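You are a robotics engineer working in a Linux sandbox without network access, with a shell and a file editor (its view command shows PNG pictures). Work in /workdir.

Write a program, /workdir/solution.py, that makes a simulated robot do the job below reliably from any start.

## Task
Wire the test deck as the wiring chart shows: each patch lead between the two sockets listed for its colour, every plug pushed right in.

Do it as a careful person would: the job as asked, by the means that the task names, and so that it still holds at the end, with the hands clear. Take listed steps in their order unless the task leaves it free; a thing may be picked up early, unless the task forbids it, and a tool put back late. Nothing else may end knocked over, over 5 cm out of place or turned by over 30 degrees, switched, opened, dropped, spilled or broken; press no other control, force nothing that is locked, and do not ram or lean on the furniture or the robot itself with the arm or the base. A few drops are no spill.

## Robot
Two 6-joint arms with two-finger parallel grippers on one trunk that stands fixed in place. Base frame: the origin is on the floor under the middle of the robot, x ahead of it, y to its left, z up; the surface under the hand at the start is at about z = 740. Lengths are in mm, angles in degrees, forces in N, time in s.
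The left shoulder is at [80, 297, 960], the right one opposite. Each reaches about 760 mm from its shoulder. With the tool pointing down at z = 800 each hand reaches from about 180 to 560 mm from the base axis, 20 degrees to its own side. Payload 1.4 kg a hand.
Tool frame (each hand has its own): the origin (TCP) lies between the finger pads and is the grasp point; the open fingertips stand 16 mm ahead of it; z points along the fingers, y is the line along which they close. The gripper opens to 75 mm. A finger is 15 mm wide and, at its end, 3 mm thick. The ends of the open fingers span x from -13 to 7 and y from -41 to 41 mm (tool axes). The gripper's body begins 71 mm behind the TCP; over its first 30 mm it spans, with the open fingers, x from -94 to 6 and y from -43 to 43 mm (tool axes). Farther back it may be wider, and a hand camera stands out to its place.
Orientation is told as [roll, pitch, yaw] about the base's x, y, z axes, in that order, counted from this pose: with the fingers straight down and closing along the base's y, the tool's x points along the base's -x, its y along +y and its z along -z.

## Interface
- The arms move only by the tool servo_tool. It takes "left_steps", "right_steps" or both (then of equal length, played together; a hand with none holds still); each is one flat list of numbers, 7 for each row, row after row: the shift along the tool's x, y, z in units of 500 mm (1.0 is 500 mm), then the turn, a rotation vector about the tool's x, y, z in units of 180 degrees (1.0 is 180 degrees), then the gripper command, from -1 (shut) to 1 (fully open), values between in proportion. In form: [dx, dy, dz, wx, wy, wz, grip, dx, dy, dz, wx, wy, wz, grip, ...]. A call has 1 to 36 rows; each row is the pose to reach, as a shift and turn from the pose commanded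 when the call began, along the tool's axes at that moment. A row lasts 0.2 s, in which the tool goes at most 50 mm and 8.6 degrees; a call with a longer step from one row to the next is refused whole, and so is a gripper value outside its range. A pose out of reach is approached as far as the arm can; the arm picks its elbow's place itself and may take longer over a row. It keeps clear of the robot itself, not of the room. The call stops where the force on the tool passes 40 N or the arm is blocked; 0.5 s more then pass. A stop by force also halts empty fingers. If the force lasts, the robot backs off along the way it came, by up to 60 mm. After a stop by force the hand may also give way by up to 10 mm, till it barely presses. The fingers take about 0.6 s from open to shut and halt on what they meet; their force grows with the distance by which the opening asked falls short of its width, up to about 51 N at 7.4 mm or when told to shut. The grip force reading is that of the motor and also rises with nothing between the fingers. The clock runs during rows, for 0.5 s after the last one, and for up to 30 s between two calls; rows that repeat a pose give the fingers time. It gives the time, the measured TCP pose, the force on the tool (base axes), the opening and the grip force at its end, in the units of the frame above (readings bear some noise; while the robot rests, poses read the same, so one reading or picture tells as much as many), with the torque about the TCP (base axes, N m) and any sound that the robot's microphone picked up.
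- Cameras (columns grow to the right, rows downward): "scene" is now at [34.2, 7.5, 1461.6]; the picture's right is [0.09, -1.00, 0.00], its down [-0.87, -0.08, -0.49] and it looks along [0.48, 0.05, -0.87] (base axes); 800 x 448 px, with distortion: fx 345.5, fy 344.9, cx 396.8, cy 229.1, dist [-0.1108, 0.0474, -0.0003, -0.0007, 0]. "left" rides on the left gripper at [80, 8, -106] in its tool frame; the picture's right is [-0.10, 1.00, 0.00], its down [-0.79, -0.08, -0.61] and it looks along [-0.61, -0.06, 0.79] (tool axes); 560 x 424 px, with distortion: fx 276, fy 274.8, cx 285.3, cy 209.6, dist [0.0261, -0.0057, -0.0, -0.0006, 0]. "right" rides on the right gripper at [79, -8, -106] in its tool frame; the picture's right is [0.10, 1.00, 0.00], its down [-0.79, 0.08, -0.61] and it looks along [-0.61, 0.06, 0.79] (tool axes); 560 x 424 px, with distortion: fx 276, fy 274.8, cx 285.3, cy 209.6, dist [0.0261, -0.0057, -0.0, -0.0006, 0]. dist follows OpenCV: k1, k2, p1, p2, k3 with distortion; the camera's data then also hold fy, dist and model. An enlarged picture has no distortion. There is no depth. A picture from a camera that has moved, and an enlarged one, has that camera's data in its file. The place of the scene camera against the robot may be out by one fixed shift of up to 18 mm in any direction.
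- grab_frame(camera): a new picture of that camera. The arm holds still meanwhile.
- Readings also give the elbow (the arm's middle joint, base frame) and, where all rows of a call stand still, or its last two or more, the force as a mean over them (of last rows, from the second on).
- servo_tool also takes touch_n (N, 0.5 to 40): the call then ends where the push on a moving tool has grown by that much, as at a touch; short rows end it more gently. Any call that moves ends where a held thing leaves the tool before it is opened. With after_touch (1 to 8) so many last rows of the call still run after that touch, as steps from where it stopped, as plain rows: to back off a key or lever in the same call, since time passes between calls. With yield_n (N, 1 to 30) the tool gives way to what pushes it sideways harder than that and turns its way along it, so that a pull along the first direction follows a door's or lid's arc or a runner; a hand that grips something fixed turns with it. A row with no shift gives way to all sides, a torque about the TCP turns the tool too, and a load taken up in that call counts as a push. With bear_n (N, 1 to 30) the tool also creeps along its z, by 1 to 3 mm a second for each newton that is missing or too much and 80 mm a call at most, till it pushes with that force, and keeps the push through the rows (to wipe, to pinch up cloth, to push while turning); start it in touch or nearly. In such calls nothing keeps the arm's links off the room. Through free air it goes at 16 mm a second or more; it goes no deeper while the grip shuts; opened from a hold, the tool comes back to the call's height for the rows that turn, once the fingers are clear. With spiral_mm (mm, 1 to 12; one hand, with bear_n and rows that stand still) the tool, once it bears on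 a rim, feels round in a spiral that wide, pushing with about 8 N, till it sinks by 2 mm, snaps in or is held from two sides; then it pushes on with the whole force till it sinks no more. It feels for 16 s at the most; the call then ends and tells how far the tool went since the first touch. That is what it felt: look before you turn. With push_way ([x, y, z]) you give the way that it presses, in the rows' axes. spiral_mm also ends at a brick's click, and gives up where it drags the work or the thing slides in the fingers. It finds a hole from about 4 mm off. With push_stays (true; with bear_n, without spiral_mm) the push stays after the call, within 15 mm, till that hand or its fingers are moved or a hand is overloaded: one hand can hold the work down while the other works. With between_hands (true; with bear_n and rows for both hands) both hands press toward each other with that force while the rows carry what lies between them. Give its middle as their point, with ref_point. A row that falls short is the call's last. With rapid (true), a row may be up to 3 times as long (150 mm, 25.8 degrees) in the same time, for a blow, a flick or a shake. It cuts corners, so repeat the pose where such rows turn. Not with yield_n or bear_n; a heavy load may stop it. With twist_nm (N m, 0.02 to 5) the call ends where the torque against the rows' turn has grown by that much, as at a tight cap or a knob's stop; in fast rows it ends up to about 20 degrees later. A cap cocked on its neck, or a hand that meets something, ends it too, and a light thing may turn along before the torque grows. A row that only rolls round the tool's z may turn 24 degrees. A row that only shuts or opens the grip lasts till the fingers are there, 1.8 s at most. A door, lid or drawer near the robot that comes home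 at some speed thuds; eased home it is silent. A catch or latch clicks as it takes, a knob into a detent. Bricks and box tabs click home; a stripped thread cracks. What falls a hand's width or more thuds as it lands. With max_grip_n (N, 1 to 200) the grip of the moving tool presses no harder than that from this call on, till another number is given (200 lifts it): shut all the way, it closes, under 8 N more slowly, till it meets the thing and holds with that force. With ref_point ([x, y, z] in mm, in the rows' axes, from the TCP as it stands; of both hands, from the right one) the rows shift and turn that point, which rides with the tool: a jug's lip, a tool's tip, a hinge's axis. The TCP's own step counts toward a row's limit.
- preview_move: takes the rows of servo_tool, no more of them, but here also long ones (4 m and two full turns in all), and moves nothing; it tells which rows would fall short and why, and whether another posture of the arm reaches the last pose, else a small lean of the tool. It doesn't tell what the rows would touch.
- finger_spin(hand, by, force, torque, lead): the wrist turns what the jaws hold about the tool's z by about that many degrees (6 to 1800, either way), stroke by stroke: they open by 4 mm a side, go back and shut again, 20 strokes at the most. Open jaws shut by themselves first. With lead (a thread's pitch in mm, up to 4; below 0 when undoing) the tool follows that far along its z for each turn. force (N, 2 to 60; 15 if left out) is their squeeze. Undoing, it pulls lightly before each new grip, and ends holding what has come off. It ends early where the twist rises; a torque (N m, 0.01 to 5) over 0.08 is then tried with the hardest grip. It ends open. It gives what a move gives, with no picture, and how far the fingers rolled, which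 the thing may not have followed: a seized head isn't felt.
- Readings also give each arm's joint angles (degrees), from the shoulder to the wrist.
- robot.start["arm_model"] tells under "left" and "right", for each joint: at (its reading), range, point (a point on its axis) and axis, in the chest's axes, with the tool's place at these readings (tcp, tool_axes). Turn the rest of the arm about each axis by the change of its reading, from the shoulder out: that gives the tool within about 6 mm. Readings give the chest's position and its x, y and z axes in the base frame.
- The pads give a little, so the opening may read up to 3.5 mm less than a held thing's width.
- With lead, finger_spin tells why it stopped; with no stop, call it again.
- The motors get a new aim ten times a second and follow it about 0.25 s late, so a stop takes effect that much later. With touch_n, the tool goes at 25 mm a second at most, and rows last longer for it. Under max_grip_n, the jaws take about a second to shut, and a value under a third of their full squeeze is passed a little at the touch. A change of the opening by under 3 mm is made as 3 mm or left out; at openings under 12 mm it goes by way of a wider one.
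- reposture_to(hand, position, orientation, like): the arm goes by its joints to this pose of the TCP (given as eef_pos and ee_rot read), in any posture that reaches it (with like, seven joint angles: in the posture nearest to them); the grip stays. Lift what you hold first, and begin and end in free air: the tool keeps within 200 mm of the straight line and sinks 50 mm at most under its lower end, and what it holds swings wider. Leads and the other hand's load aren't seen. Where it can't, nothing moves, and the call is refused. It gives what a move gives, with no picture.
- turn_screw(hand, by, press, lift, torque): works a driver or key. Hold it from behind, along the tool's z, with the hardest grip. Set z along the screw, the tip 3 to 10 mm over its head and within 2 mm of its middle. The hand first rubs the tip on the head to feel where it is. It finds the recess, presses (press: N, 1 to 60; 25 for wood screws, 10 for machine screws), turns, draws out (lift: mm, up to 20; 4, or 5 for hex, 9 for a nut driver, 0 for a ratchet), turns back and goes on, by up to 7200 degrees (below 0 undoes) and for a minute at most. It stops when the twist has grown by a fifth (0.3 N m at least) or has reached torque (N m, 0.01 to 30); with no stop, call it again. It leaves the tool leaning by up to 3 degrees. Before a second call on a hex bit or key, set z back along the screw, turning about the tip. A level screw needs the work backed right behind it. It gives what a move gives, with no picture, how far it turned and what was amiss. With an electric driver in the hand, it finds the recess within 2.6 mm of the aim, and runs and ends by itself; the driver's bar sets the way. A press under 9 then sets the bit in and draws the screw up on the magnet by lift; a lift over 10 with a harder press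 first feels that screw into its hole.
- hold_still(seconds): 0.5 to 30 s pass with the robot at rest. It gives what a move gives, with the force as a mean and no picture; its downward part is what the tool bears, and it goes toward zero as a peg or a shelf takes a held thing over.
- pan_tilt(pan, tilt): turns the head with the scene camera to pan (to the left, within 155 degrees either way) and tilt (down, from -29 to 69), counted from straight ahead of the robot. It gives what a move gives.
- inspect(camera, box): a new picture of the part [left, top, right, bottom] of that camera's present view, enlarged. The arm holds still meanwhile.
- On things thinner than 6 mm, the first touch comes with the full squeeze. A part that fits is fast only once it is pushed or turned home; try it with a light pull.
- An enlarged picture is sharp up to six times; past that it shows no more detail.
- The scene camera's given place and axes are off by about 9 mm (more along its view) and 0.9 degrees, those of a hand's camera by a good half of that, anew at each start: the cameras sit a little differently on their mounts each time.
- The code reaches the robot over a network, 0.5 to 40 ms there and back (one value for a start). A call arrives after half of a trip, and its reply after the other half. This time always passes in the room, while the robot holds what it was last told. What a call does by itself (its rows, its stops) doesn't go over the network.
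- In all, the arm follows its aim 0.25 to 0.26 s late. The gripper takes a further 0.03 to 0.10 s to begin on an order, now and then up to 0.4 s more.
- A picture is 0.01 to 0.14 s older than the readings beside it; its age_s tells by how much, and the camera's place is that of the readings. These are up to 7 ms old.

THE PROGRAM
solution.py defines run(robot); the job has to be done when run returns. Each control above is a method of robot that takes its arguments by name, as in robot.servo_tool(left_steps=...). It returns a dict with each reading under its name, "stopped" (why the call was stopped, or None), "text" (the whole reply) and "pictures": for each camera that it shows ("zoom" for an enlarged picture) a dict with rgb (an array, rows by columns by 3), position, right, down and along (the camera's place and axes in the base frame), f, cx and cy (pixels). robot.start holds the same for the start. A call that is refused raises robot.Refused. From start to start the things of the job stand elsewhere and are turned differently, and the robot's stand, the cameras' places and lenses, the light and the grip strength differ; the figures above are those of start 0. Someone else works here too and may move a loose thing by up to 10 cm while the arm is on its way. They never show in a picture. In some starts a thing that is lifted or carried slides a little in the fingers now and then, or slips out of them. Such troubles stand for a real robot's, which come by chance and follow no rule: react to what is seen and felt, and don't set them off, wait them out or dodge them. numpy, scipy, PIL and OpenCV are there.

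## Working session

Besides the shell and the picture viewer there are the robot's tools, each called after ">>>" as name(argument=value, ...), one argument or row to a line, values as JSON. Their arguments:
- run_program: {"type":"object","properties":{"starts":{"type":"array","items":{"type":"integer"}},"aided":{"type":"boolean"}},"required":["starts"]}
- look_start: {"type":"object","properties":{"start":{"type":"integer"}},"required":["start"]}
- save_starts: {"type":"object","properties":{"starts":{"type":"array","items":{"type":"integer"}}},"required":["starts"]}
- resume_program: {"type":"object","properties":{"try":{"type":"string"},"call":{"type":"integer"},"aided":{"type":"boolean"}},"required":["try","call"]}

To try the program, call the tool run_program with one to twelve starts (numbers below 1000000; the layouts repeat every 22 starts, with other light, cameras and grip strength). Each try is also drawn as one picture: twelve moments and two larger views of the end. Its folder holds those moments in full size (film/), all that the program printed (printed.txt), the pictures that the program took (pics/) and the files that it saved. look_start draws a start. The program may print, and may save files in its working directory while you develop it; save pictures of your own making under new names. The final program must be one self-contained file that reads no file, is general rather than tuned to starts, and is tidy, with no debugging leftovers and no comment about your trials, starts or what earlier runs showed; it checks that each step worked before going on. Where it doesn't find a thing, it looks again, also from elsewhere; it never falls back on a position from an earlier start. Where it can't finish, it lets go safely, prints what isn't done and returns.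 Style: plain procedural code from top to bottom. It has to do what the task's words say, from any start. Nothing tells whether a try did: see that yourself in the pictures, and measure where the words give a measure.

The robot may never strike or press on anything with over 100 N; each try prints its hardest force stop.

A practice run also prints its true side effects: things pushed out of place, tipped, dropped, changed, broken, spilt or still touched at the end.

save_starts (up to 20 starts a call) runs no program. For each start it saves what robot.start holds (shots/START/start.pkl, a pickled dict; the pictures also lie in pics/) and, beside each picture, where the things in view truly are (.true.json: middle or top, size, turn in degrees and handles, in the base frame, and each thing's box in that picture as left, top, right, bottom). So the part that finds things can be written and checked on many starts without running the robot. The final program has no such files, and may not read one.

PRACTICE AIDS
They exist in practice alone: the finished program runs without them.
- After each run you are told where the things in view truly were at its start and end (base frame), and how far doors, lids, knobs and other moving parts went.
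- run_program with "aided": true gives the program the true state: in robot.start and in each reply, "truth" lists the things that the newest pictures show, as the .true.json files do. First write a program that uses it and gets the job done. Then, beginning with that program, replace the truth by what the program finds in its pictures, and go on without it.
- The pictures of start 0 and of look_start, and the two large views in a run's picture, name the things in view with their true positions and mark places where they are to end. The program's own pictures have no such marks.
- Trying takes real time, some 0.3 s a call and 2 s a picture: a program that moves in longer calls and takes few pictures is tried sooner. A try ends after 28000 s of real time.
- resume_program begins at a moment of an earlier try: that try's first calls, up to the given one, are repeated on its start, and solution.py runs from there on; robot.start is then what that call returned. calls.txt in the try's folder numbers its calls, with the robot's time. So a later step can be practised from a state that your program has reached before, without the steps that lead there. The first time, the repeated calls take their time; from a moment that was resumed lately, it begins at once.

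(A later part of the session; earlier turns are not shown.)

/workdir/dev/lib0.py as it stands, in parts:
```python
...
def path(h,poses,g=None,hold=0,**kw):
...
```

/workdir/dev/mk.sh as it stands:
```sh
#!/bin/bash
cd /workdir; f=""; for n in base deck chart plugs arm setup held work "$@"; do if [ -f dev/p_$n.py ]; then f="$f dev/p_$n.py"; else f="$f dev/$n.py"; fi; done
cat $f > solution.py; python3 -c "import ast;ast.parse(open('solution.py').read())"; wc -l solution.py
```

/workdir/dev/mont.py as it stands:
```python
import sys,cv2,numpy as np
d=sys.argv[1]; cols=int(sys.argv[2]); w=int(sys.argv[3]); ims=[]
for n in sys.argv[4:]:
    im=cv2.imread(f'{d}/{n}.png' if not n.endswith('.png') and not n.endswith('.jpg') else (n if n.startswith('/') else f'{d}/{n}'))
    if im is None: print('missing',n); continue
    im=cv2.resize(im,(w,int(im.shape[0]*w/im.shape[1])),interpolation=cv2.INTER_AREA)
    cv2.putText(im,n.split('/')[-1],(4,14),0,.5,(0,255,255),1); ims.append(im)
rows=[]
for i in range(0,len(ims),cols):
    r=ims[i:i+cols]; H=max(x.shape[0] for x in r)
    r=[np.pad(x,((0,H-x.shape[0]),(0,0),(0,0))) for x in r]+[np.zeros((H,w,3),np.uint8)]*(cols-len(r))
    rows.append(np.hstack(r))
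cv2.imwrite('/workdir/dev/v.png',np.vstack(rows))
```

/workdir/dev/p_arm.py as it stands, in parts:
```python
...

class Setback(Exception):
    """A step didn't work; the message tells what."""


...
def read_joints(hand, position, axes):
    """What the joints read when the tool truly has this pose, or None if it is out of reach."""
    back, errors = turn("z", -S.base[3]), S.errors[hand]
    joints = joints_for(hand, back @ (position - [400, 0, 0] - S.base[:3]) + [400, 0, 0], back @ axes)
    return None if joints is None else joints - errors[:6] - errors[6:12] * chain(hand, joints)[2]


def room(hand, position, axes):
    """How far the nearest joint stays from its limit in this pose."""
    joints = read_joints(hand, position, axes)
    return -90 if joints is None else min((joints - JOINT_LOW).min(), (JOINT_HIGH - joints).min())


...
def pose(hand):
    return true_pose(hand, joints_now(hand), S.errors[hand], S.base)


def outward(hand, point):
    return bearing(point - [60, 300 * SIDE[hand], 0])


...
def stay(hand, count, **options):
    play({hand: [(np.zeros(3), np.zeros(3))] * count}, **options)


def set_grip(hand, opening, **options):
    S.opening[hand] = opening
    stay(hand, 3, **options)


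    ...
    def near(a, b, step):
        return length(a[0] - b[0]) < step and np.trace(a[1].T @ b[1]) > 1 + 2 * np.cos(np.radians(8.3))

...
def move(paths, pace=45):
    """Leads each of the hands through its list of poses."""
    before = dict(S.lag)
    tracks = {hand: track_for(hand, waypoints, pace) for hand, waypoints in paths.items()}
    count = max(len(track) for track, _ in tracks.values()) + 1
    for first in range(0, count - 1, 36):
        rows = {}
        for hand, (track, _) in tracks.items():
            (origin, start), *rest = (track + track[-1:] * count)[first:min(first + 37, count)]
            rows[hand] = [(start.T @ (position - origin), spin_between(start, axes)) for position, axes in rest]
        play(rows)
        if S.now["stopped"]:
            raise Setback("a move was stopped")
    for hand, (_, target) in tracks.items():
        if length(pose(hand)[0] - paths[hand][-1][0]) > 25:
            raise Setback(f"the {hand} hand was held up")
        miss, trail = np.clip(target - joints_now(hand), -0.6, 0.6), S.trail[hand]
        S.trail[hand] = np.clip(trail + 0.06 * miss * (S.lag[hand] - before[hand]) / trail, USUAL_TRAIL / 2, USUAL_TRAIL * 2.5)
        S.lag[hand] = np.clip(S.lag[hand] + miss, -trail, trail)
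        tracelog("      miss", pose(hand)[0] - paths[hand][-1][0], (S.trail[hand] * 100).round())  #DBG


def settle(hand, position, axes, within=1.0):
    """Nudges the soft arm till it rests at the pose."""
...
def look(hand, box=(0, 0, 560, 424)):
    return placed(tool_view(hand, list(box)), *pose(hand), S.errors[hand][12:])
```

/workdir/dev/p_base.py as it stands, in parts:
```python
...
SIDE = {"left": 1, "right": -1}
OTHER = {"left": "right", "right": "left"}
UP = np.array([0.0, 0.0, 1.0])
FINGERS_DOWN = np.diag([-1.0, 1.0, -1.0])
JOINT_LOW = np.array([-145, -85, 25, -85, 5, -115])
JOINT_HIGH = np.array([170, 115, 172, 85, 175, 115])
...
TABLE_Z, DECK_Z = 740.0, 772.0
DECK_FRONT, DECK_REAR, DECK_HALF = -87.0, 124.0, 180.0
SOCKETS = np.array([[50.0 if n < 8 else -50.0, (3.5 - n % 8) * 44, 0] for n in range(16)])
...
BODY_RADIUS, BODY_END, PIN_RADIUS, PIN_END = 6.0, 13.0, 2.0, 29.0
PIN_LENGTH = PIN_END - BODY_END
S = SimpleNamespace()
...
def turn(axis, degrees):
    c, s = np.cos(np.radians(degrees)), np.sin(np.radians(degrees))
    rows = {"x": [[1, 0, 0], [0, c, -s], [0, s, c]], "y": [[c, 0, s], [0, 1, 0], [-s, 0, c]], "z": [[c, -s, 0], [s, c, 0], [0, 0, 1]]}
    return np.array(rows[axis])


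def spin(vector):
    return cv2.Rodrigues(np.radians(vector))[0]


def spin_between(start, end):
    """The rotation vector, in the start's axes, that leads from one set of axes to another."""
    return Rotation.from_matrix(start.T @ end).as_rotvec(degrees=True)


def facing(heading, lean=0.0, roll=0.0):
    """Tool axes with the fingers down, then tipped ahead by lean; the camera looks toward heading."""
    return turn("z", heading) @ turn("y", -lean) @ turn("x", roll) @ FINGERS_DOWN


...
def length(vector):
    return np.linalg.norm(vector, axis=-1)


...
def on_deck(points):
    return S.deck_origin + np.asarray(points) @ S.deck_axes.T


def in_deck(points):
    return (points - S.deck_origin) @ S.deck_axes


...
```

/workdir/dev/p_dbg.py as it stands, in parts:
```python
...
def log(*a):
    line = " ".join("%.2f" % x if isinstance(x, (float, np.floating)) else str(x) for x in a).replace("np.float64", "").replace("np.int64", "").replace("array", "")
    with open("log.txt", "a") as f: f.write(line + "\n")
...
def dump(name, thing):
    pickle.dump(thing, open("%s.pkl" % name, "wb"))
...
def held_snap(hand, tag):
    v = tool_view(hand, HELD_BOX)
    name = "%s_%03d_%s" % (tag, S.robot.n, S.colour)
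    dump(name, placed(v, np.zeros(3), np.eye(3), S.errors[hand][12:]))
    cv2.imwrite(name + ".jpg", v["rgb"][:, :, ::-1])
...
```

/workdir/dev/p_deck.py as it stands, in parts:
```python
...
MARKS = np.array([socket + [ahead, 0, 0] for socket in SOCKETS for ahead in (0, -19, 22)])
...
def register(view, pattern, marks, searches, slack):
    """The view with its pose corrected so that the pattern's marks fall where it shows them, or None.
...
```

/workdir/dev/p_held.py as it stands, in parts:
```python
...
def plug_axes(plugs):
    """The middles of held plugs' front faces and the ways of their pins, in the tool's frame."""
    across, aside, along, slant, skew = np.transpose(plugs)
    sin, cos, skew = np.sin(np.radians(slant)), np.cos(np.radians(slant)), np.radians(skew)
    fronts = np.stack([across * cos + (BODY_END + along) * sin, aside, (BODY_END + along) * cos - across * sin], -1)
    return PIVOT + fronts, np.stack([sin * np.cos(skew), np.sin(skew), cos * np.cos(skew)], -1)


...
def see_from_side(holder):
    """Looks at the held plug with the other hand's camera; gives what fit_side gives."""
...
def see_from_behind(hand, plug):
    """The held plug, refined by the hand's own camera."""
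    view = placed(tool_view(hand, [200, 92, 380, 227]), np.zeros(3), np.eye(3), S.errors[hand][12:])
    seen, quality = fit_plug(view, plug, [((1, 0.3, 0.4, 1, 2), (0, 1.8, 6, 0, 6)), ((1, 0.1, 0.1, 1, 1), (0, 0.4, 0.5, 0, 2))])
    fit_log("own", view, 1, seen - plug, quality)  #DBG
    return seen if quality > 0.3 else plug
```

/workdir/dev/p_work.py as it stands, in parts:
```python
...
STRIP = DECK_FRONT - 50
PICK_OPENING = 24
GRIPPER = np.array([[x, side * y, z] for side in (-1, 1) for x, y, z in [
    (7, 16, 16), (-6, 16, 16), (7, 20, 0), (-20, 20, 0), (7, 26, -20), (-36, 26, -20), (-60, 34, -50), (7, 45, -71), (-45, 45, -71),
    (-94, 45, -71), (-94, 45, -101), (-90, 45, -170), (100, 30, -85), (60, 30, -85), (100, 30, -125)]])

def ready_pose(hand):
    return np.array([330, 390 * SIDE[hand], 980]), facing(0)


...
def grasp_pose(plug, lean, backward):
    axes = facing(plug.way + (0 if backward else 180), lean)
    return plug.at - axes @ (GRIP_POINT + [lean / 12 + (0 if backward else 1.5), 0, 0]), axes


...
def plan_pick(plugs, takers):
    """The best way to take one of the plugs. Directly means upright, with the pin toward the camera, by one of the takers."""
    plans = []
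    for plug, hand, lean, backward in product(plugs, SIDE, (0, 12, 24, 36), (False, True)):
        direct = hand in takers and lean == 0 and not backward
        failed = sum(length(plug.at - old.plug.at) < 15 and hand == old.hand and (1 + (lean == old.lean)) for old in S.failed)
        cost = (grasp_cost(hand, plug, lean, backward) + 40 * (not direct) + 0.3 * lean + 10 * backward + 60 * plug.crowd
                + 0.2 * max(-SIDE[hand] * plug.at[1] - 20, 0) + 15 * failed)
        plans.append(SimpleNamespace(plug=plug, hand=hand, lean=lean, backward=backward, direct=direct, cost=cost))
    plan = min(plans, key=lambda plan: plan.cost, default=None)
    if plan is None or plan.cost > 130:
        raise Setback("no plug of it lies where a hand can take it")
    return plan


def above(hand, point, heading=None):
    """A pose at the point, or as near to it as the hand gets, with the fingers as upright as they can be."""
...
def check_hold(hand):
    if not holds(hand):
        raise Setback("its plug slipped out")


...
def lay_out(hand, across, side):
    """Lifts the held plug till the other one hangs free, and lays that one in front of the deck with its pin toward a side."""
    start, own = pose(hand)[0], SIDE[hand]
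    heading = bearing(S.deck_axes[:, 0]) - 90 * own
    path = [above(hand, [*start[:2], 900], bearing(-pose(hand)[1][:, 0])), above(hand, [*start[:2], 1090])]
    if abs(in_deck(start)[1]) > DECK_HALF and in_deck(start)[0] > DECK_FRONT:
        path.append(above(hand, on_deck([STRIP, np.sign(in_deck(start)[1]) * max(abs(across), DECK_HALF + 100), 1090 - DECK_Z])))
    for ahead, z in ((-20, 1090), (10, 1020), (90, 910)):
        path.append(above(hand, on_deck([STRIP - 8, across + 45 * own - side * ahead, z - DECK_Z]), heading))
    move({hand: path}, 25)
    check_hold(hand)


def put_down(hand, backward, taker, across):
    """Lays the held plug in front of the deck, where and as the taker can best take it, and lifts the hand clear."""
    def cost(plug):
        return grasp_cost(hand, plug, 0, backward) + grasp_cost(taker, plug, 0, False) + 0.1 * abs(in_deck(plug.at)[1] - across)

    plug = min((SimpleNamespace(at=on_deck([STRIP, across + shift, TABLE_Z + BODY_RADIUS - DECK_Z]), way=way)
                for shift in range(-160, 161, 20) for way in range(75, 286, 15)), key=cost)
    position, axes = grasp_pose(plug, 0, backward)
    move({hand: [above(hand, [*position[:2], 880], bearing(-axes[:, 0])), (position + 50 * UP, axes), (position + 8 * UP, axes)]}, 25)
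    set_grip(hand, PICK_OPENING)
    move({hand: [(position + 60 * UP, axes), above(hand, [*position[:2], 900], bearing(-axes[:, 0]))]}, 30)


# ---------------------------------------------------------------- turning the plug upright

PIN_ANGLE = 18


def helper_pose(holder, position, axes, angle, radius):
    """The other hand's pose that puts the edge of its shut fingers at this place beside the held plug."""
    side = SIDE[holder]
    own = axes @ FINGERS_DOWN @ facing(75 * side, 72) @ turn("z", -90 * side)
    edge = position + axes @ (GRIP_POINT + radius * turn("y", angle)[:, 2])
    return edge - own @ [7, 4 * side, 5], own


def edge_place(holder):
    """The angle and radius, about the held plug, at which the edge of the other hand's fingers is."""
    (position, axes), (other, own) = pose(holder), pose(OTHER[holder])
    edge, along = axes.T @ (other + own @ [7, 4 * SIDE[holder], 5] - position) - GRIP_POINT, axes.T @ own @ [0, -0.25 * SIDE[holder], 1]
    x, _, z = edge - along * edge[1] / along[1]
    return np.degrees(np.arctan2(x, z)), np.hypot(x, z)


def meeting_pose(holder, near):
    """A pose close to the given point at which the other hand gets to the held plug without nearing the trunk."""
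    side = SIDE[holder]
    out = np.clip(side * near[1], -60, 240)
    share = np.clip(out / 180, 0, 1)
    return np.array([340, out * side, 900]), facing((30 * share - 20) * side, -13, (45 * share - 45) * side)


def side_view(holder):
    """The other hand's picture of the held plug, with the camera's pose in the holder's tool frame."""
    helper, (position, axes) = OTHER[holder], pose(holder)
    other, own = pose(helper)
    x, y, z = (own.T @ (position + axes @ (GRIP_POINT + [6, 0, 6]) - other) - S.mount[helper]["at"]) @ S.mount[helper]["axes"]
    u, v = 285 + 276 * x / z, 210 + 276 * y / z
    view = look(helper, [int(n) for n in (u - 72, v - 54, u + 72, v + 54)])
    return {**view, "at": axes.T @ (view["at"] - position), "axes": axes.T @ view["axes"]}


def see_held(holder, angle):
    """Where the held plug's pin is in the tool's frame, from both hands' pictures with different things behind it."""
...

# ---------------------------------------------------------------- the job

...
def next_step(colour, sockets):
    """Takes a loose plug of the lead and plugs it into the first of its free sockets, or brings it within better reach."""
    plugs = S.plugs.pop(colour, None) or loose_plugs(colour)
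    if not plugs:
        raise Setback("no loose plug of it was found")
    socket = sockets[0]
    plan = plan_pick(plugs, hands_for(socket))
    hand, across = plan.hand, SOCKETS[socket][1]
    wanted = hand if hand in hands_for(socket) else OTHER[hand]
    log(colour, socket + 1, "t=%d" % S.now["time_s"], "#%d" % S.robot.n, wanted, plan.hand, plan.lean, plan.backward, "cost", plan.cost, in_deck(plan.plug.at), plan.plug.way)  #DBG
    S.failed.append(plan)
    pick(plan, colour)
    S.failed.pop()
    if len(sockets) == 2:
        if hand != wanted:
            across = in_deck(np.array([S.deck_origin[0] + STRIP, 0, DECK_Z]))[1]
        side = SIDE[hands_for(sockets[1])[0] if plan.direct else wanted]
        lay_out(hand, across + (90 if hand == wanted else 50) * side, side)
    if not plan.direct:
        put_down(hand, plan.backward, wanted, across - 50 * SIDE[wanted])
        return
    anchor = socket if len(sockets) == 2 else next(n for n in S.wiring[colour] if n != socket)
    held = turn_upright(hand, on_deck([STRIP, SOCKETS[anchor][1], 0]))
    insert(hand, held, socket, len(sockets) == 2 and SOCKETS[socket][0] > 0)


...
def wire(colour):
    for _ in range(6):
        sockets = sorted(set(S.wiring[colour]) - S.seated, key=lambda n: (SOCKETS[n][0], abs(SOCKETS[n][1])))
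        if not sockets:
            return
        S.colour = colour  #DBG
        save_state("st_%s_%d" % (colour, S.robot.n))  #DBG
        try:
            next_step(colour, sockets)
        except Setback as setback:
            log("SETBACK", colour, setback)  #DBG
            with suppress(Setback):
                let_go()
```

```bash
cd /workdir; python3 - <<'E'
p='dev/p_work.py'; s=open(p).read()
a=s.index("GRIPPER = np.array"); b=s.index("def ready_pose")
grip=s[a:b].rstrip()+"\n"
s=s[:a]+"GRIP_POINT = np.array([0.5, 0, 10])\n\n\n"+s[b:]
a=s.index("# ---------------------------------------------------------------- turning"); b=s.index("# ---------------------------------------------------------------- the job")
s=s[:a]+'''# ---------------------------------------------------------------- turning the plug upright

def helper_axes(holder):
    """The other hand's axes for pushing the pin with the straight edge of its shut fingers, and a point of that edge."""
    side = SIDE[holder]
    return pose(holder)[1] @ FINGERS_DOWN @ facing(75 * side, 72) @ turn("z", -90 * side), np.array([6.5, 3.5 * side, 3])


def helper_pose(holder, edge):
    """The other hand's pose that puts its fingers' edge at this place from the holder's pivot."""
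    (position, axes), (own, point) = pose(holder), helper_axes(holder)
    return position + axes @ (PIVOT + edge) - own @ point, own


def edge_place(holder):
    """Where the edge of the other hand's fingers crosses the held plug's plane, from the holder's pivot."""
    (position, axes), (other, own) = pose(holder), pose(OTHER[holder])
    edge, along = axes.T @ (other + own @ helper_axes(holder)[1] - position) - PIVOT, axes.T @ own @ [0, -0.25 * SIDE[holder], 1]
    return edge - along * edge[1] / along[1]


def meeting_pose(holder, near):
    """A pose close to the given point at which the other hand gets to the held plug without nearing the trunk."""
    side = SIDE[holder]
    out = np.clip(side * near[1], -60, 240)
    share = np.clip(out / 180, 0, 1)
    return np.array([340, out * side, 900]), facing((30 * share - 20) * side, -13, (45 * share - 45) * side)


def turn_upright(holder, near):
    """Turns the held plug in a light grip, with the other hand's fingers, till its pin points nearly along the fingers."""
    helper = OTHER[holder]
    move({holder: [meeting_pose(holder, near)]}, 30)
    check_hold(holder)
    S.opening[helper] = 0
    other, own = helper_pose(holder, [30, 0, -14])
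    move({helper: [(other - 55 * own[:, 2], own)]})
    plug, shift = see_from_side(holder)
    start = helper_pose(holder, turn("y", plug[3]) @ [plug[0] + 11, 0, plug[2] + 21] - shift)
    move({helper: [start]}, 25)
    settle(helper, *start, 2.5)
    set_grip(holder, 0, max_grip_n=S.light)
    edge = edge_place(holder) + shift
    for count in range(10):
        if plug[3] < 24:
            break
        step = min(0.8 * (plug[3] - 14), 25) + 20 * (count == 0)
        goal = turn("y", -step) @ edge * (plug[2] + 21) / length(edge)
        move({helper: [helper_pose(holder, goal - shift)]}, 6)
        plug, shift = see_from_side(holder)
        edge = edge_place(holder) + shift
        log("     edge", (turn("y", -plug[3]) @ edge - [plug[0], 0, plug[2]])[::2], "F", length(np.array(S.now[helper + "_contact_force"])), S.now[holder + "_opening"], S.now[holder + "_gripper_force"])  #DBG
    set_grip(holder, 0, max_grip_n=200)
    move({helper: [helper_pose(holder, edge - shift + [22, 0, -6])]}, 20)
    other, own = helper_pose(holder, edge - shift + [18, 0, -4])
    move({helper: [(other - 55 * own[:, 2], own)]})
    plug, _ = see_from_side(holder)
    move({helper: [ready_pose(helper)]})
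    check_hold(holder)
    if not -8 < plug[3] < 32:
        raise Setback("its plug couldn't be turned upright")
    return plug


# ---------------------------------------------------------------- plugging in

USUAL_HOLD = np.array([0, 0, 2, 18, 0])


def pin_tip(plug):
    front, way = plug_axes(plug)
    return front + PIN_LENGTH * way


def socket_pose(plug, heading, top, gap):
    """The tool's pose that has the held plug upright with its pin's tip this far over the socket's top."""
    axes = facing(heading, plug[3])
    axes = spin(np.degrees(np.cross(axes @ plug_axes(plug)[1], -UP))) @ axes
    return top + gap * UP - axes @ pin_tip(plug), axes


def socket_heading(hand, plug, socket):
    """The best heading for the hand at a socket, and how far its joints then stay from their limits."""
    top, options = on_deck(SOCKETS[socket]), []
    for heading in range(-70, 71, 10):
        spare = min(room(hand, *socket_pose(plug, heading, top, gap)) for gap in (-PIN_LENGTH, 50))
        options.append((min(spare, 14) - 0.08 * abs(heading - outward(hand, top) / 2), heading, spare))
    return max(options)[1:]


def socket_seen(hand, socket):
    """Where the socket's top lies by the hand's camera, in the terms of the arm's own readings."""
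    guess = look(hand)
    seen = register(guess, S.deck_print, MARKS, (12, 5, 3), (8, 3))
    if seen is None:
        raise Setback("the hand's camera couldn't make out the deck")
    top = guess["at"] + guess["axes"] @ seen["axes"].T @ (on_deck(SOCKETS[socket]) - seen["at"])
    log("   socket", seen["matched"], top - on_deck(SOCKETS[socket]), spin_between(guess["axes"], seen["axes"]))  #DBG
    dump("deck_%04d_%s" % (S.robot.n, S.colour), {**seen, "rgb": cv2.imencode(".jpg", seen["rgb"], [1, 97])[1], "socket": socket, "deck": (S.deck_origin, S.deck_axes)})  #DBG
    return top


def tip_offset(hand, plug, top):
    position, axes = pose(hand)
    return position + axes @ pin_tip(plug) - top


def push_home(hand, plug, top):
    """Pushes the pin, which stands in the socket or on its rim, home with the least force that does it; tells whether it snapped in."""
    way, snapped = [float(x) for x in plug_axes(plug)[1]], False
    if tip_offset(hand, plug, top)[2] > -4:
        stay(hand, 3, bear_n=9, spiral_mm=3, push_way=way)
        log("   spiral", tip_offset(hand, plug, top), S.now[hand + "_contact_force"], S.now["stopped"])  #DBG
    for force in (14, 20, 25, 30):
        offset = tip_offset(hand, plug, top)
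        if snapped or offset[2] > -4 or length(offset[:2]) > 8:
            break
        stay(hand, 10, bear_n=force, push_way=way)
        snapped = "snap" in S.now.get("heard", "")
        log("   push", force, tip_offset(hand, plug, top), S.now[hand + "_contact_force"], S.now.get("heard"))  #DBG
    stay(hand, 12, bear_n=2, push_way=way)
    log("   eased", tip_offset(hand, plug, top), S.now[hand + "_contact_force"])  #DBG
    return snapped


def insert(hand, plug, socket, low):
    """Puts the held plug into the socket; low keeps it down on the way there, which spares the cord's length."""
    heading, top = socket_heading(hand, plug, socket)[0], on_deck(SOCKETS[socket])
    move({hand: [socket_pose(plug, heading, top - 55 * S.deck_axes[:, 0], 48) if low else socket_pose(plug, heading, top, 85)]}, 30)
    for _ in range(2):
        move({hand: [socket_pose(plug, heading, top, 22)]}, 20)
        check_hold(hand)
        top, plug = socket_seen(hand, socket), see_from_behind(hand, plug)
        move({hand: [socket_pose(plug, heading, top, 6)]}, 15)
        settle(hand, *socket_pose(plug, heading, top, 4))
        log("   aim", tip_offset(hand, plug, top))  #DBG
        move({hand: [socket_pose(plug, heading, top, -13)]}, 5)
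        log("   in", tip_offset(hand, plug, top), S.now[hand + "_contact_force"])  #DBG
        held_snap(hand, "in")  #DBG
        if push_home(hand, plug, top):
            break
    else:
        move({hand: [socket_pose(plug, heading, top, 60)]}, 15)
        raise Setback(f"its plug didn't go home in socket {socket + 1}")
    S.seated.add(socket)
    set_grip(hand, PICK_OPENING)
    log("   open", tip_offset(hand, plug, top), S.now[hand + "_contact_force"])  #DBG
    position, axes = pose(hand)
    move({hand: [(position + 25 * UP, axes), (position + 70 * UP + 30 * axes[:, 0], axes), above(hand, position + 130 * UP + 50 * axes[:, 0], heading)]}, 30)


'''+s[b:]
s=s.replace("(0, 12, 24, 36), (False, True)):\n        direct = hand in takers and lean == 0 and not backward","(-12, 0, 12, 24, 36), (False, True)):\n        direct = hand in takers and lean <= 12 and not backward")
s=s.replace("40 * (not direct) + 0.3 * lean","40 * (not direct) + 0.4 * abs(lean)")
s=s.replace("GRIP_POINT + [lean / 12 + (0 if backward else 1.5), 0, 0]","GRIP_POINT + [(0 if backward else 1.5) + max(lean - 12, 0) / 8, 0, abs(lean) / 12]")
s=s.replace('''    for ahead, z in ((-20, 1090), (10, 1020), (90, 910)):
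        path.append(above(hand, on_deck([STRIP - 8, across + 45 * own - side * ahead, z - DECK_Z]), heading))''','''    for ahead, z in ((-50, 1090), (-20, 1020), (60, 910)):
        path.append(above(hand, on_deck([STRIP - 8, across + 45 * own - side * ahead, z - DECK_Z]), heading))''')
s=s.replace('''np.sign(in_deck(start)[1]) * max(abs(across), DECK_HALF + 100)''','''np.sign(in_deck(start)[1]) * (DECK_HALF + 100)''')
s=s.replace("lay_out(hand, across + (90 if hand == wanted else 50) * side, side)","lay_out(hand, np.clip(across + (60 if hand == wanted else 20) * side, -105, 105), side)")
s=s.replace('''on_deck([STRIP, across + shift, TABLE_Z + BODY_RADIUS - DECK_Z]), way=way)
                for shift in range(-160, 161, 20)''','''on_deck([STRIP, place, TABLE_Z + BODY_RADIUS - DECK_Z]), way=way)
                for place in range(-140, 141, 20)''')
s=s.replace("        S.colour = colour  #DBG\n","        S.colour = colour  #DBG\n        S.light = 2 + len(sockets) % 2  #DBG\n")
open(p,'w').write(s)
p='dev/p_arm.py'; s=open(p).read()
s=s.replace('''

class Setback''','''# Points of the gripper's outside, with the camera; below its shoulders the robot keeps them ahead of BODY_FRONT.
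'''+grip+'''BODY_FRONT = 158


class Setback''')
s=s.replace('''    """How far the nearest joint stays from its limit in this pose."""
    joints = read_joints(hand, position, axes)
    return -90 if joints is None else min((joints - JOINT_LOW).min(), (JOINT_HIGH - joints).min())
''','''    """How far the nearest joint stays from its limit in this pose, or the gripper from the robot's body."""
    joints = read_joints(hand, position, axes)
    if joints is None:
        return -90
    x, y, z = (position - S.base[:3] + GRIPPER @ axes.T).T
    return min((joints - JOINT_LOW).min(), (JOINT_HIGH - joints).min(), np.max([x - BODY_FRONT, abs(y) - 500, z - 910], 0).min())
''')
s=s.replace("paths[hand][-1][0]) > 25","paths[hand][-1][0]) > 35")
open(p,'w').write(s)
E
dev/mk.sh dbg x5; cat > dev/lg.sh <<'E'
#!/bin/bash
# compact log: dev/lg.sh RUN [from] [count] [extra exclude]
grep -vE "^   plugs|^chart|^fit|^ \[|^   grip|^   eased|^   open|${4:-XXX}" runs/$1/log.txt | sed -E 's/([0-9]\.[0-9])[0-9]+ /\1 /g; s/stopped in row.*hand\): //; s/; the commanded.*//; s/  +/ /g; s/\[ /[/g' | cut -c1-120 | awk '/^ edge/{printf "%s",$0; next}{printf "\n%s",$0}END{print ""}' | tail -n +${2:-1} | head -${3:-60}
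E
```

```text
1195 solution.py
```

>>> run_program(
  starts=[26,27,29],
  aided=true,
)

```text
start 26: the program crashed; ended at 176 s after 131 calls; force stops 0; side effects: pc white lead a is still touched; pc white lead is still touched; picture: runs/020_start26/film.png
truly, at the start (base frame, mm): blue patch lead middle [523.0, 492.0, 743.0]; blue banana plug middle [427.0, 469.0, 746.0], turned -61.0 degrees; blue banana plug middle [452.0, 423.0, 746.0], turned -62.0 degrees; red patch lead middle [458.0, 312.0, 743.0]; red banana plug middle [371.0, 360.0, 746.0], turned -104.0 degrees; red banana plug middle [359.0, 310.0, 746.0], turned -104.0 degrees; white patch lead middle [469.0, -248.0, 743.0]; white banana plug middle [402.0, -174.0, 746.0], turned -123.0 degrees; white banana plug middle [374.0, -218.0, 746.0], turned -123.0 degrees; yellow patch lead middle [372.0, -287.0, 743.0]; yellow banana plug middle [276.0, -261.0, 746.0], turned -90.0 degrees; yellow banana plug middle [276.0, -313.0, 746.0], turned -90.0 degrees; purple patch lead middle [634.0, 402.0, 743.0]; purple banana plug middle [552.0, 459.0, 746.0], turned -110.0 degrees; purple banana plug middle [535.0, 410.0, 746.0], turned -110.0 degrees; black patch lead middle [670.0, 353.0, 744.0]
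truly, at the end (base frame, mm): blue patch lead middle [523.0, 492.0, 743.0]; blue banana plug middle [427.0, 469.0, 746.0], turned -61.0 degrees; blue banana plug middle [452.0, 423.0, 746.0], turned -62.0 degrees; red patch lead middle [458.0, 312.0, 743.0]; red banana plug middle [371.0, 360.0, 746.0], turned -104.0 degrees; red banana plug middle [359.0, 310.0, 746.0], turned -104.0 degrees; white patch lead middle [376.0, 184.0, 788.0]; white banana plug middle [375.0, 175.0, 787.0], turned 140.0 degrees; white banana plug middle [298.0, 192.0, 751.0], turned 1.0 degrees; yellow patch lead middle [372.0, -286.0, 743.0]; yellow banana plug middle [276.0, -261.0, 746.0], turned -90.0 degrees; yellow banana plug middle [276.0, -313.0, 746.0], turned -90.0 degrees; purple patch lead middle [634.0, 402.0, 743.0]; purple banana plug middle [552.0, 459.0, 746.0], turned -110.0 degrees; purple banana plug middle [535.0, 410.0, 746.0], turned -110.0 degrees; black patch lead middle [670.0, 353.0, 744.0]
Traceback (most recent call last):
  File "solution.py", line 1192, in run
    wire(colour)
    ~~~~^^^^^^^^
  File "solution.py", line 1103, in wire
    next_step(colour, sockets)
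    ~~~~~~~~~^^^^^^^^^^^^^^^^^
  File "solution.py", line 1078, in next_step
    insert(hand, held, socket, len(sockets) == 2 and SOCKETS[socket][0] > 0)
    ~~~~~~^^^^^^^^^^^^^^^^^^^^^^^^^^^^^^^^^^^^^^^^^^^^^^^^^^^^^^^^^^^^^^^^^^
  File "solution.py", line 1021, in insert
    held_snap(hand, "in")  #DBG
    ~~~~~~~~~^^^^^^^^^^^^
  File "solution.py", line 1161, in held_snap
    v = tool_view(hand, HELD_BOX)
                        ^^^^^^^^
NameError: name 'HELD_BOX' is not defined

start 27: the program crashed; ended at 157 s after 115 calls; force stops 0; side effects: pc purple lead b is still touched; pc purple lead is still touched; picture: runs/020_start27/film.png
truly, at the start (base frame, mm): blue patch lead middle [467.0, 446.0, 743.0]; blue banana plug middle [368.0, 469.0, 746.0], turned -72.0 degrees; blue banana plug middle [384.0, 419.0, 746.0], turned -72.0 degrees; red patch lead middle [368.0, 227.0, 743.0]; red banana plug middle [272.0, 247.0, 746.0], turned -89.0 degrees; red banana plug middle [273.0, 195.0, 746.0], turned -89.0 degrees; white patch lead middle [401.0, -236.0, 743.0]; white banana plug middle [302.0, -249.0, 746.0], turned -67.0 degrees; white banana plug middle [322.0, -297.0, 746.0], turned -67.0 degrees; yellow patch lead middle [476.0, -408.0, 743.0]; yellow banana plug middle [408.0, -336.0, 746.0], turned -121.0 degrees; yellow banana plug middle [381.0, -380.0, 746.0], turned -121.0 degrees; purple patch lead middle [731.0, 336.0, 743.0]; purple banana plug middle [650.0, 392.0, 746.0], turned -110.0 degrees; purple banana plug middle [632.0, 344.0, 746.0], turned -110.0 degrees; black patch lead middle [631.0, 313.0, 743.0]
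truly, at the end (base frame, mm): blue patch lead middle [467.0, 446.0, 743.0]; blue banana plug middle [368.0, 469.0, 746.0], turned -72.0 degrees; blue banana plug middle [384.0, 419.0, 746.0], turned -72.0 degrees; red patch lead middle [368.0, 227.0, 743.0]; red banana plug middle [272.0, 247.0, 746.0], turned -89.0 degrees; red banana plug middle [273.0, 195.0, 746.0], turned -89.0 degrees; white patch lead middle [401.0, -236.0, 743.0]; white banana plug middle [302.0, -249.0, 746.0], turned -67.0 degrees; white banana plug middle [322.0, -297.0, 746.0], turned -67.0 degrees; yellow patch lead middle [476.0, -408.0, 743.0]; yellow banana plug middle [408.0, -336.0, 746.0], turned -121.0 degrees; yellow banana plug middle [381.0, -380.0, 746.0], turned -121.0 degrees; purple patch lead middle [436.0, 1.0, 794.0]; purple banana plug middle [307.0, -55.0, 752.0], turned -161.0 degrees; purple banana plug middle [480.0, 36.0, 797.0], turned 77.0 degrees; black patch lead middle [632.0, 313.0, 743.0]
Traceback (most recent call last):
  File "solution.py", line 1192, in run
    wire(colour)
    ~~~~^^^^^^^^
  File "solution.py", line 1103, in wire
    next_step(colour, sockets)
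    ~~~~~~~~~^^^^^^^^^^^^^^^^^
  File "solution.py", line 1078, in next_step
    insert(hand, held, socket, len(sockets) == 2 and SOCKETS[socket][0] > 0)
    ~~~~~~^^^^^^^^^^^^^^^^^^^^^^^^^^^^^^^^^^^^^^^^^^^^^^^^^^^^^^^^^^^^^^^^^^
  File "solution.py", line 1021, in insert
    held_snap(hand, "in")  #DBG
    ~~~~~~~~~^^^^^^^^^^^^
  File "solution.py", line 1161, in held_snap
    v = tool_view(hand, HELD_BOX)
                        ^^^^^^^^
NameError: name 'HELD_BOX' is not defined

start 29: the program crashed; ended at 177 s after 129 calls; force stops 1, the hardest at 43 N; side effects: pc purple lead a is still touched; pc purple lead is still touched; picture: runs/020_start29/film.png
truly, at the start (base frame, mm): blue patch lead middle [423.0, 264.0, 743.0]; blue banana plug middle [342.0, 322.0, 746.0], turned -110.0 degrees; blue banana plug middle [324.0, 273.0, 746.0], turned -111.0 degrees; red patch lead middle [386.0, 139.0, 743.0]; red banana plug middle [313.0, 185.0, 746.0], turned -125.0 degrees; red banana plug middle [283.0, 142.0, 746.0], turned -125.0 degrees; white patch lead middle [466.0, -385.0, 743.0]; white banana plug middle [379.0, -337.0, 746.0], turned -103.0 degrees; white banana plug middle [367.0, -387.0, 746.0], turned -104.0 degrees; yellow patch lead middle [393.0, -489.0, 743.0]; yellow banana plug middle [306.0, -441.0, 746.0], turned -104.0 degrees; yellow banana plug middle [294.0, -492.0, 746.0], turned -104.0 degrees; purple patch lead middle [626.0, 296.0, 743.0]; purple banana plug middle [548.0, 358.0, 746.0], turned -113.0 degrees; purple banana plug middle [527.0, 311.0, 746.0], turned -113.0 degrees; black patch lead middle [607.0, 186.0, 743.0]
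truly, at the end (base frame, mm): blue patch lead middle [423.0, 264.0, 743.0]; blue banana plug middle [342.0, 322.0, 746.0], turned -110.0 degrees; blue banana plug middle [324.0, 273.0, 746.0], turned -111.0 degrees; red patch lead middle [386.0, 139.0, 743.0]; red banana plug middle [313.0, 185.0, 746.0], turned -125.0 degrees; red banana plug middle [283.0, 142.0, 746.0], turned -125.0 degrees; yellow patch lead middle [393.0, -489.0, 743.0]; yellow banana plug middle [294.0, -492.0, 746.0], turned -104.0 degrees; purple patch lead middle [406.0, -54.0, 798.0]; purple banana plug middle [477.0, -62.0, 797.0], turned -139.0 degrees; purple banana plug middle [314.0, -118.0, 746.0], turned -166.0 degrees; black patch lead middle [607.0, 186.0, 743.0]; black banana plug middle [508.0, 182.0, 746.0], turned -72.0 degrees; black banana plug middle [524.0, 132.0, 746.0], turned -72.0 degrees; wiring chart middle [668.0, -67.0, 873.0], turned -90.0 degrees; knurled thumb nut middle [335.0, 413.0, 746.0], turned 90.0 degrees
Traceback (most recent call last):
  File "solution.py", line 1192, in run
    wire(colour)
    ~~~~^^^^^^^^
  File "solution.py", line 1103, in wire
    next_step(colour, sockets)
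    ~~~~~~~~~^^^^^^^^^^^^^^^^^
  File "solution.py", line 1078, in next_step
    insert(hand, held, socket, len(sockets) == 2 and SOCKETS[socket][0] > 0)
    ~~~~~~^^^^^^^^^^^^^^^^^^^^^^^^^^^^^^^^^^^^^^^^^^^^^^^^^^^^^^^^^^^^^^^^^^
  File "solution.py", line 1021, in insert
    held_snap(hand, "in")  #DBG
    ~~~~~~~~~^^^^^^^^^^^^
  File "solution.py", line 1161, in held_snap
    v = tool_view(hand, HELD_BOX)
                        ^^^^^^^^
NameError: name 'HELD_BOX' is not defined
```

```bash
cd /workdir; sed -i 's/tool_view(hand, HELD_BOX)/tool_view(hand, [200, 92, 380, 227])/' dev/p_dbg.py; for s in 26 27 29; do dev/lg.sh 020_start$s 3 20; done; grep -h -B1 -E "stopped|SHORT|force" runs/020_start29/trace.txt | cut -c1-220 | head -6; cd runs/020_start27; n=$(ls side_*.jpg | head -12); cd ../..; python3 dev/mont.py runs/020_start27 4 330 $n
```

```text
white 10 t=65 #55 left right 0 False cost 40.0 [-45.7 -285.9 -26. ] 148
 down [-0.4 -0. 0. ]
white 10 t=97 #72 left left 0 False cost 3.7 [-138.9 -93.2 -26. ] 170
 down [-1.7 -4. -3.3]
SETBACK white the fingers didn't close on its plug
white 10 t=115 #87 left left 0 False cost 0.1 [-131.7 -1.3 -26. ] 104
 down [-1.1 0.8 -1.9]
 side #100 [2.4 4.9 88. ] 0.4 [3.6 1.4 1. ] 0.51
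 side #106 [2.4 4.9 89. ] 0.4 [2.2 2. -1.5] 0.46 edge [2.2 22.1] F 2.6 11.6 5.60
 side #108 [1.2 4.7 76. ] 0.4 [1.2 2.6 -1. ] 0.45 edge [1.9 21.1] F 1.8 11.6 4.40
 side #110 [-0. 4.5 58. ] 0.4 [1.4 2.4 1.5] 0.45 edge [2.2 21.7] F 2.3 11.6 3.80
 side #112 [0.2 5.1 37. ] 0.4 [0.4 2.4 0.5] 0.43 edge [1.6 24.3] F 3.0 11.6 4.40
 side #114 [0.4 4.1 30. ] 0.4 [0.4 3.8 -3. ] 0.42 edge [-0. 25.7] F 2.7 11.6 3.80
 side #116 [-1. 5.7 23. ] 0.4 [0.4 2. -2.5] 0.42 edge [-1.4 27.2] F 2.6 11.6 4.30
 side #120 [-1. 5.7 21. ] 0.4 [0.4 1.2 0.5] 0.48
 socket 33 [0.2 0.5 -0.4] [-0.1 -0.1 -0. ]
 own #125 [0. -0.7 1.2 0. 0. ] 0.33
 aim [-0.4 0.7 3.4]
 in [0.1 0.5 -9.9] [-2.3, -0.5, 3.6]
purple 4 t=66 #55 left left 36 False cost 57.6 [229.1 375.2 -26. ] 162
 down [1.7 -0.2 1.2]
purple 4 t=99 #72 left left 0 False cost 0.0 [-134.1 118.8 -26. ] 104
 down [0.1 0.2 -0.9]
 side #86 [2.4 2.3 89. ] 0.4 [-0.2 1. 2. ] 0.47
 side #90 [2.6 2.5 94. ] 0.4 [-1.8 2.2 -3.5] 0.43 edge [1.7 20.6] F 3.4 11.5 6.90
 side #92 [2.2 2.1 85. ] 0.4 [-1.6 3. 1.5] 0.44 edge [3. 20.4] F 2.5 11.5 5.70
 side #94 [2.4 1.5 65. ] 0.4 [-1.2 3. -2. ] 0.45 edge [1. 20.9] F 2.6 11.5 4.90
 side #96 [3.2 0.5 39. ] 0.4 [-1.6 2.6 -2. ] 0.45 edge [1.8 24.6] F 2.3 11.5 4.60
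 side #98 [2.8 0.5 38. ] 0.4 [-2. 3.2 -3.5] 0.45 edge [0.4 24.9] F 3.1 11.5 4.30
 side #100 [3.2 -0.5 18. ] 0.4 [-2. 3. -3.5] 0.46 edge [1.1 24.3] F 2.5 11.5 4.60
 side #104 [3.4 -0.3 14. ] 0.4 [-1.6 1.8 1. ] 0.51
 socket 19 [1.3 0.7 -0.2] [0. -0.1 0. ]
 own #109 [0. -0.2 1. 0. 0. ] 0.44
 aim [-0.2 1.4 2.9]
 in [3.2 -2.9 -0.7] [-0.4, 0.4, 5.4]
purple 4 t=65 #55 right left 0 False cost 43.1 [106.1 393.8 -26. ] 156
 down [0. -0.1 1. ]
purple 4 t=100 #74 right right 0 False cost 54.7 [-101.3 27.8 -26. ] 296
SETBACK purple a move was stopped
purple 4 t=118 #89 right right -12 False cost 74.0 [-100.3 26.8 -26. ] 298
 down [-2.2 -0.2 -5.9]
 side #105 [-0. 9.3 79. ] 0.4 [2.2 -1.4 -0.5] 0.47
 side #109 [0.8 8.9 77. ] 0.4 [0.6 0.6 -1.5] 0.47 edge [0.1 21.6] F 1.6 11.3 5.60
 side #111 [1. 9.1 68. ] 0.4 [0.2 1.2 -2.5] 0.48 edge [-0.6 21.8] F 2.9 11.3 5.40
 side #113 [0.8 8.7 55. ] 0.4 [0.2 1.6 -2.5] 0.47 edge [-1.2 22.6] F 2.4 11.5 5.20
 side #115 [1.2 8.5 30. ] 0.4 [-0.2 1.6 -3. ] 0.46 edge [-1. 22.9] F 2.6 11.5 4.30
 side #117 [1.6 8.5 18. ] 0.4 [-0.2 0.6 -4. ] 0.45 edge [-1.3 24.3] F 2.2 11.5 4.30
 side #121 [1.8 8.3 13. ] 0.5 [0.6 -0. 0.5] 0.53
 socket 19 [1.1 -0.5 0.8] [-0.1 -0.1 -0.3]
 own #126 [0. 0.7 2.2 0. 1. ] 0.42
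 aim [0.4 -0.3 4.7]
 in [2.2 2.7 -2.4] [2.2, 2.0, 7.9]
      miss [ 1.4 -2.8 10. ] [27. 65. 64. 56. 56. 37.]
#83 t111.0 r139 r n2 settle p[309.1 -74.4 791.4] e[  0.2   3.7 115.4] F[-0.8 -1.3  4.5] op23.8 gf0  stopped in row 2 (right hand): the force on the tool passed its limit at 43 N (the readings are from after the 
```

View /workdir/dev/v.png

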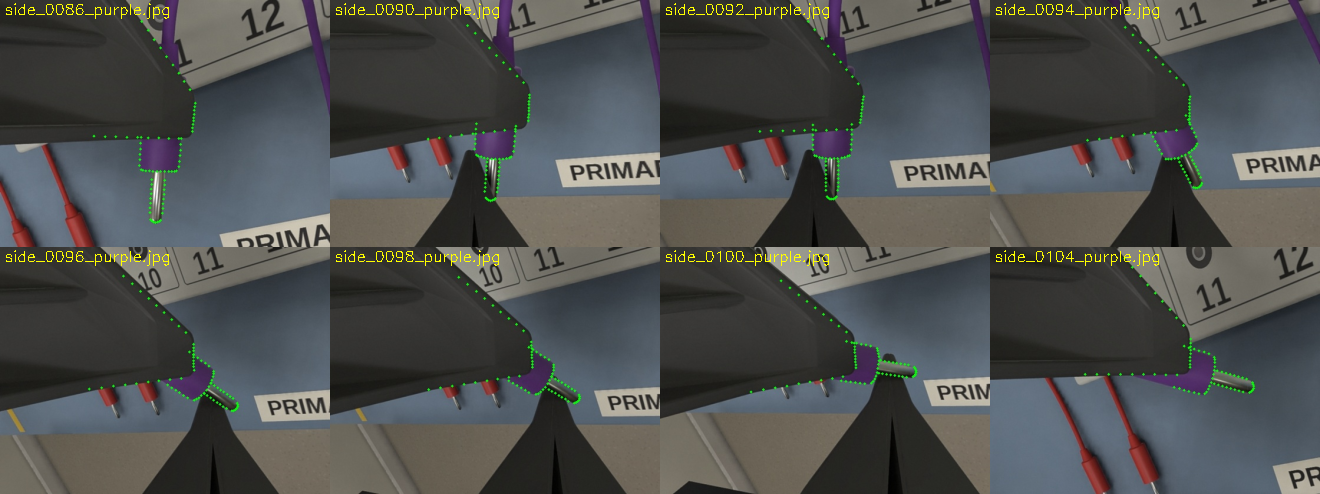

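```bash
cd /workdir; sed -n 17,27p runs/020_start26/log.txt | cut -c1-130; sed -n 17,24p runs/020_start29/log.txt | cut -c1-130; grep -A1 -E "^#(7[3-9]|8[0-1]) " runs/020_start26/trace.txt | cut -c1-150 | grep -v "^--"; ls runs/020_start26/pics | tail -22 | head -14 | tr '\n' ' '; ls runs/020_start29/pics | tail -30 | head -14| tr '\n' ' '
```

```text
   down [-0.4 -0.   0. ]
   grip 10.90 56.20
   plugs white 0.84 299,58 w110 c0.00 | 0.67 294,-33 w170 c0.00 | 0.34 369,244 w190 c0.08
white 10 t=97 #72 left left 0 False cost 3.70 [-138.9  -93.2  -26. ] 170
   plugs white 0.74 293,-35 w170 c0.00 | 0.30 301,50 w110 c0.00 | 0.24 316,-9 w282 c0.02
   plugs white 0.75 294,-35 w170 c0.03 | 0.22 324,-51 w280 c0.50 | 0.21 255,-12 w262 c0.22
   down [-1.7 -4.  -3.3]
   grip 8.80 51.80
SETBACK white the fingers didn't close on its plug
   plugs white 0.89 300,58 w104 c0.00 | 0.80 282,-36 w176 c0.00 | 0.33 369,244 w190 c0.08
white 10 t=115 #87 left left 0 False cost 0.10 [-131.7   -1.3  -26. ] 104
   down [ 0.  -0.1  1. ]
   grip 10.80 58.10
   plugs purple 0.95 309,-74 w296 c0.12 | 0.93 319,35 w92 c0.08 | 0.17 290,-37 w298 c0.00
purple 4 t=100 #74 right right 0 False cost 54.74 [-101.3   27.8  -26. ] 296
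   plugs purple 0.92 310,-68 w296 c0.05 | 0.22 269,5 w120 c0.00 | 0.22 280,-13 w122 c0.00
   plugs purple 0.90 308,-66 w296 c0.12 | 0.18 288,-20 w114 c0.00
SETBACK purple a move was stopped
   plugs purple 0.93 310,-75 w298 c0.13 | 0.92 319,35 w92 c0.08 | 0.17 290,-37 w298 c0.00
#73 t101.7 r136 l n16 pick p[293.5 -36.4 827.5] e[ -0.6   0.1 -10.3] F[ 0.5 -0.3  0.8] op40.0 gf0   
#73 t101.7 r136 r n16 pick p[ 329.6 -389.1  980.1] e[ 0.3 -0.1 -0. ] F[-0.6  0.1 -1. ] op24.0 gf0   
      miss [-2.7 -2.5  1.5] [26. 61. 62. 51. 39. 29.]
#75 t102.9 r138 l n3 pick p[295.2 -33.7 787.1] e[  0.2   0.1 -10. ] F[-1.4  1.5  0.5] op40.0 gf0   
      miss [-0.   2.2 -0.9] [25. 61. 62. 51. 38. 29.]
#77 t104.0 r140 l n2 pick p[295.3 -33.1 770.1] e[  0.5   0.5 -10. ] F[-1.1  0.8 -0.6] op24.0 gf0   
      miss [-1.4  2.3 -1.9] [25. 61. 62. 51. 38. 28.]
#78 t104.9 r142 l n2 settle p[296.5 -35.2 769.6] e[  0.1  -0.  -10.1] F[-0.2  0.5 -0.8] op24.0 gf0   
      miss [-0.3  0.2 -2.4] [25. 63. 62. 51. 38. 28.]
#79 t105.8 r143 l n2 settle p[298.1 -36.1 771.7] e[ -0.1  -0.2 -10. ] F[-0.2  0.6 -1.5] op24.0 gf0   
      miss [ 1.3 -0.7 -0.3] [24. 63. 60. 52. 38. 29.]
#80 t107.0 r146 l n3 pick p[297.7 -39.6 759.3] e[-0.8 -0.6 -9.9] F[0.1 0.4 6.1] op24.0 gf0   
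      miss [ 1.  -4.2  4.3] [23. 70. 61. 48. 38. 29.]
#81 t108.5 r149 l n3 set_grip p[296.8 -40.3 759.5] e[-1.1 -0.3 -9.9] F[ 0.6 -1.   4.5] op8.8 gf52 {'max_grip_n': 200}  
#82 t110.6 r152 l n8 let_go p[297.1 -38.6 895.7] e[ 0.6  0.1 -9.6] F[-1.3  2.8 -1.8] op24.0 gf0   
108_zoom.json 108_zoom.png 120_zoom.json 120_zoom.png 126_zoom.json 126_zoom.png 129_zoom.json 129_zoom.png 131_zoom.json 131_zoom.png 133_zoom.json 133_zoom.png 135_zoom.json 135_zoom.png 090_zoom.json 090_zoom.png 093_zoom.json 093_zoom.png 104_zoom.json 104_zoom.png 105_zoom.json 105_zoom.png 108_zoom.json 108_zoom.png 110_zoom.json 110_zoom.png 125_zoom.json 125_zoom.png 
```

```bash
cd /workdir; ls runs/020_start26/pics/*.png | xargs -n1 basename | sed -n 33,46p | tr '\n' ' '; ls runs/020_start29/pics/*.png | xargs -n1 basename | sed -n 33,46p | tr '\n' ' '; python3 dev/mont.py runs 2 600 020_start26/pics/074_zoom.png 020_start26/pics/076_zoom.png 020_start29/pics/073_zoom.png 020_start29/pics/078_zoom.png
```

```text
060_zoom.png 063_zoom.png 067_zoom.png 069_zoom.png 085_zoom.png 086_zoom.png 088_zoom.png 091_zoom.png 103_zoom.png 104_zoom.png 106_zoom.png 108_zoom.png 120_zoom.png 126_zoom.png 060_zoom.png 063_zoom.png 067_zoom.png 069_zoom.png 087_zoom.png 088_zoom.png 090_zoom.png 093_zoom.png 104_zoom.png 105_zoom.png 108_zoom.png 110_zoom.png 125_zoom.png 129_zoom.png missing 020_start26/pics/074_zoom.png
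missing 020_start26/pics/076_zoom.png
missing 020_start29/pics/073_zoom.png
missing 020_start29/pics/078_zoom.png[ WARN:0@0.007] global loadsave.cpp:275 findDecoder imread_('runs/020_start26/pics/074_zoom.png'): can't open/read file: check file path/integrity
[ WARN:0@0.007] global loadsave.cpp:275 findDecoder imread_('runs/020_start26/pics/076_zoom.png'): can't open/read file: check file path/integrity
[ WARN:0@0.007] global loadsave.cpp:275 findDecoder imread_('runs/020_start29/pics/073_zoom.png'): can't open/read file: check file path/integrity
[ WARN:0@0.007] global loadsave.cpp:275 findDecoder imread_('runs/020_start29/pics/078_zoom.png'): can't open/read file: check file path/integrity
Traceback (most recent call last):
  File "/workdir/dev/mont.py", line 13, in <module>
    cv2.imwrite('/workdir/dev/v.png',np.vstack(rows))
                                     ~~~~~~~~~^^^^^^
ValueError: need at least one array to concatenate
```

```bash
cd /workdir; python3 dev/mont.py runs 2 560 020_start26/pics/085_zoom.png 020_start26/pics/091_zoom.png 020_start29/pics/087_zoom.png 020_start29/pics/088_zoom.png && echo ok
```

```text
ok
```

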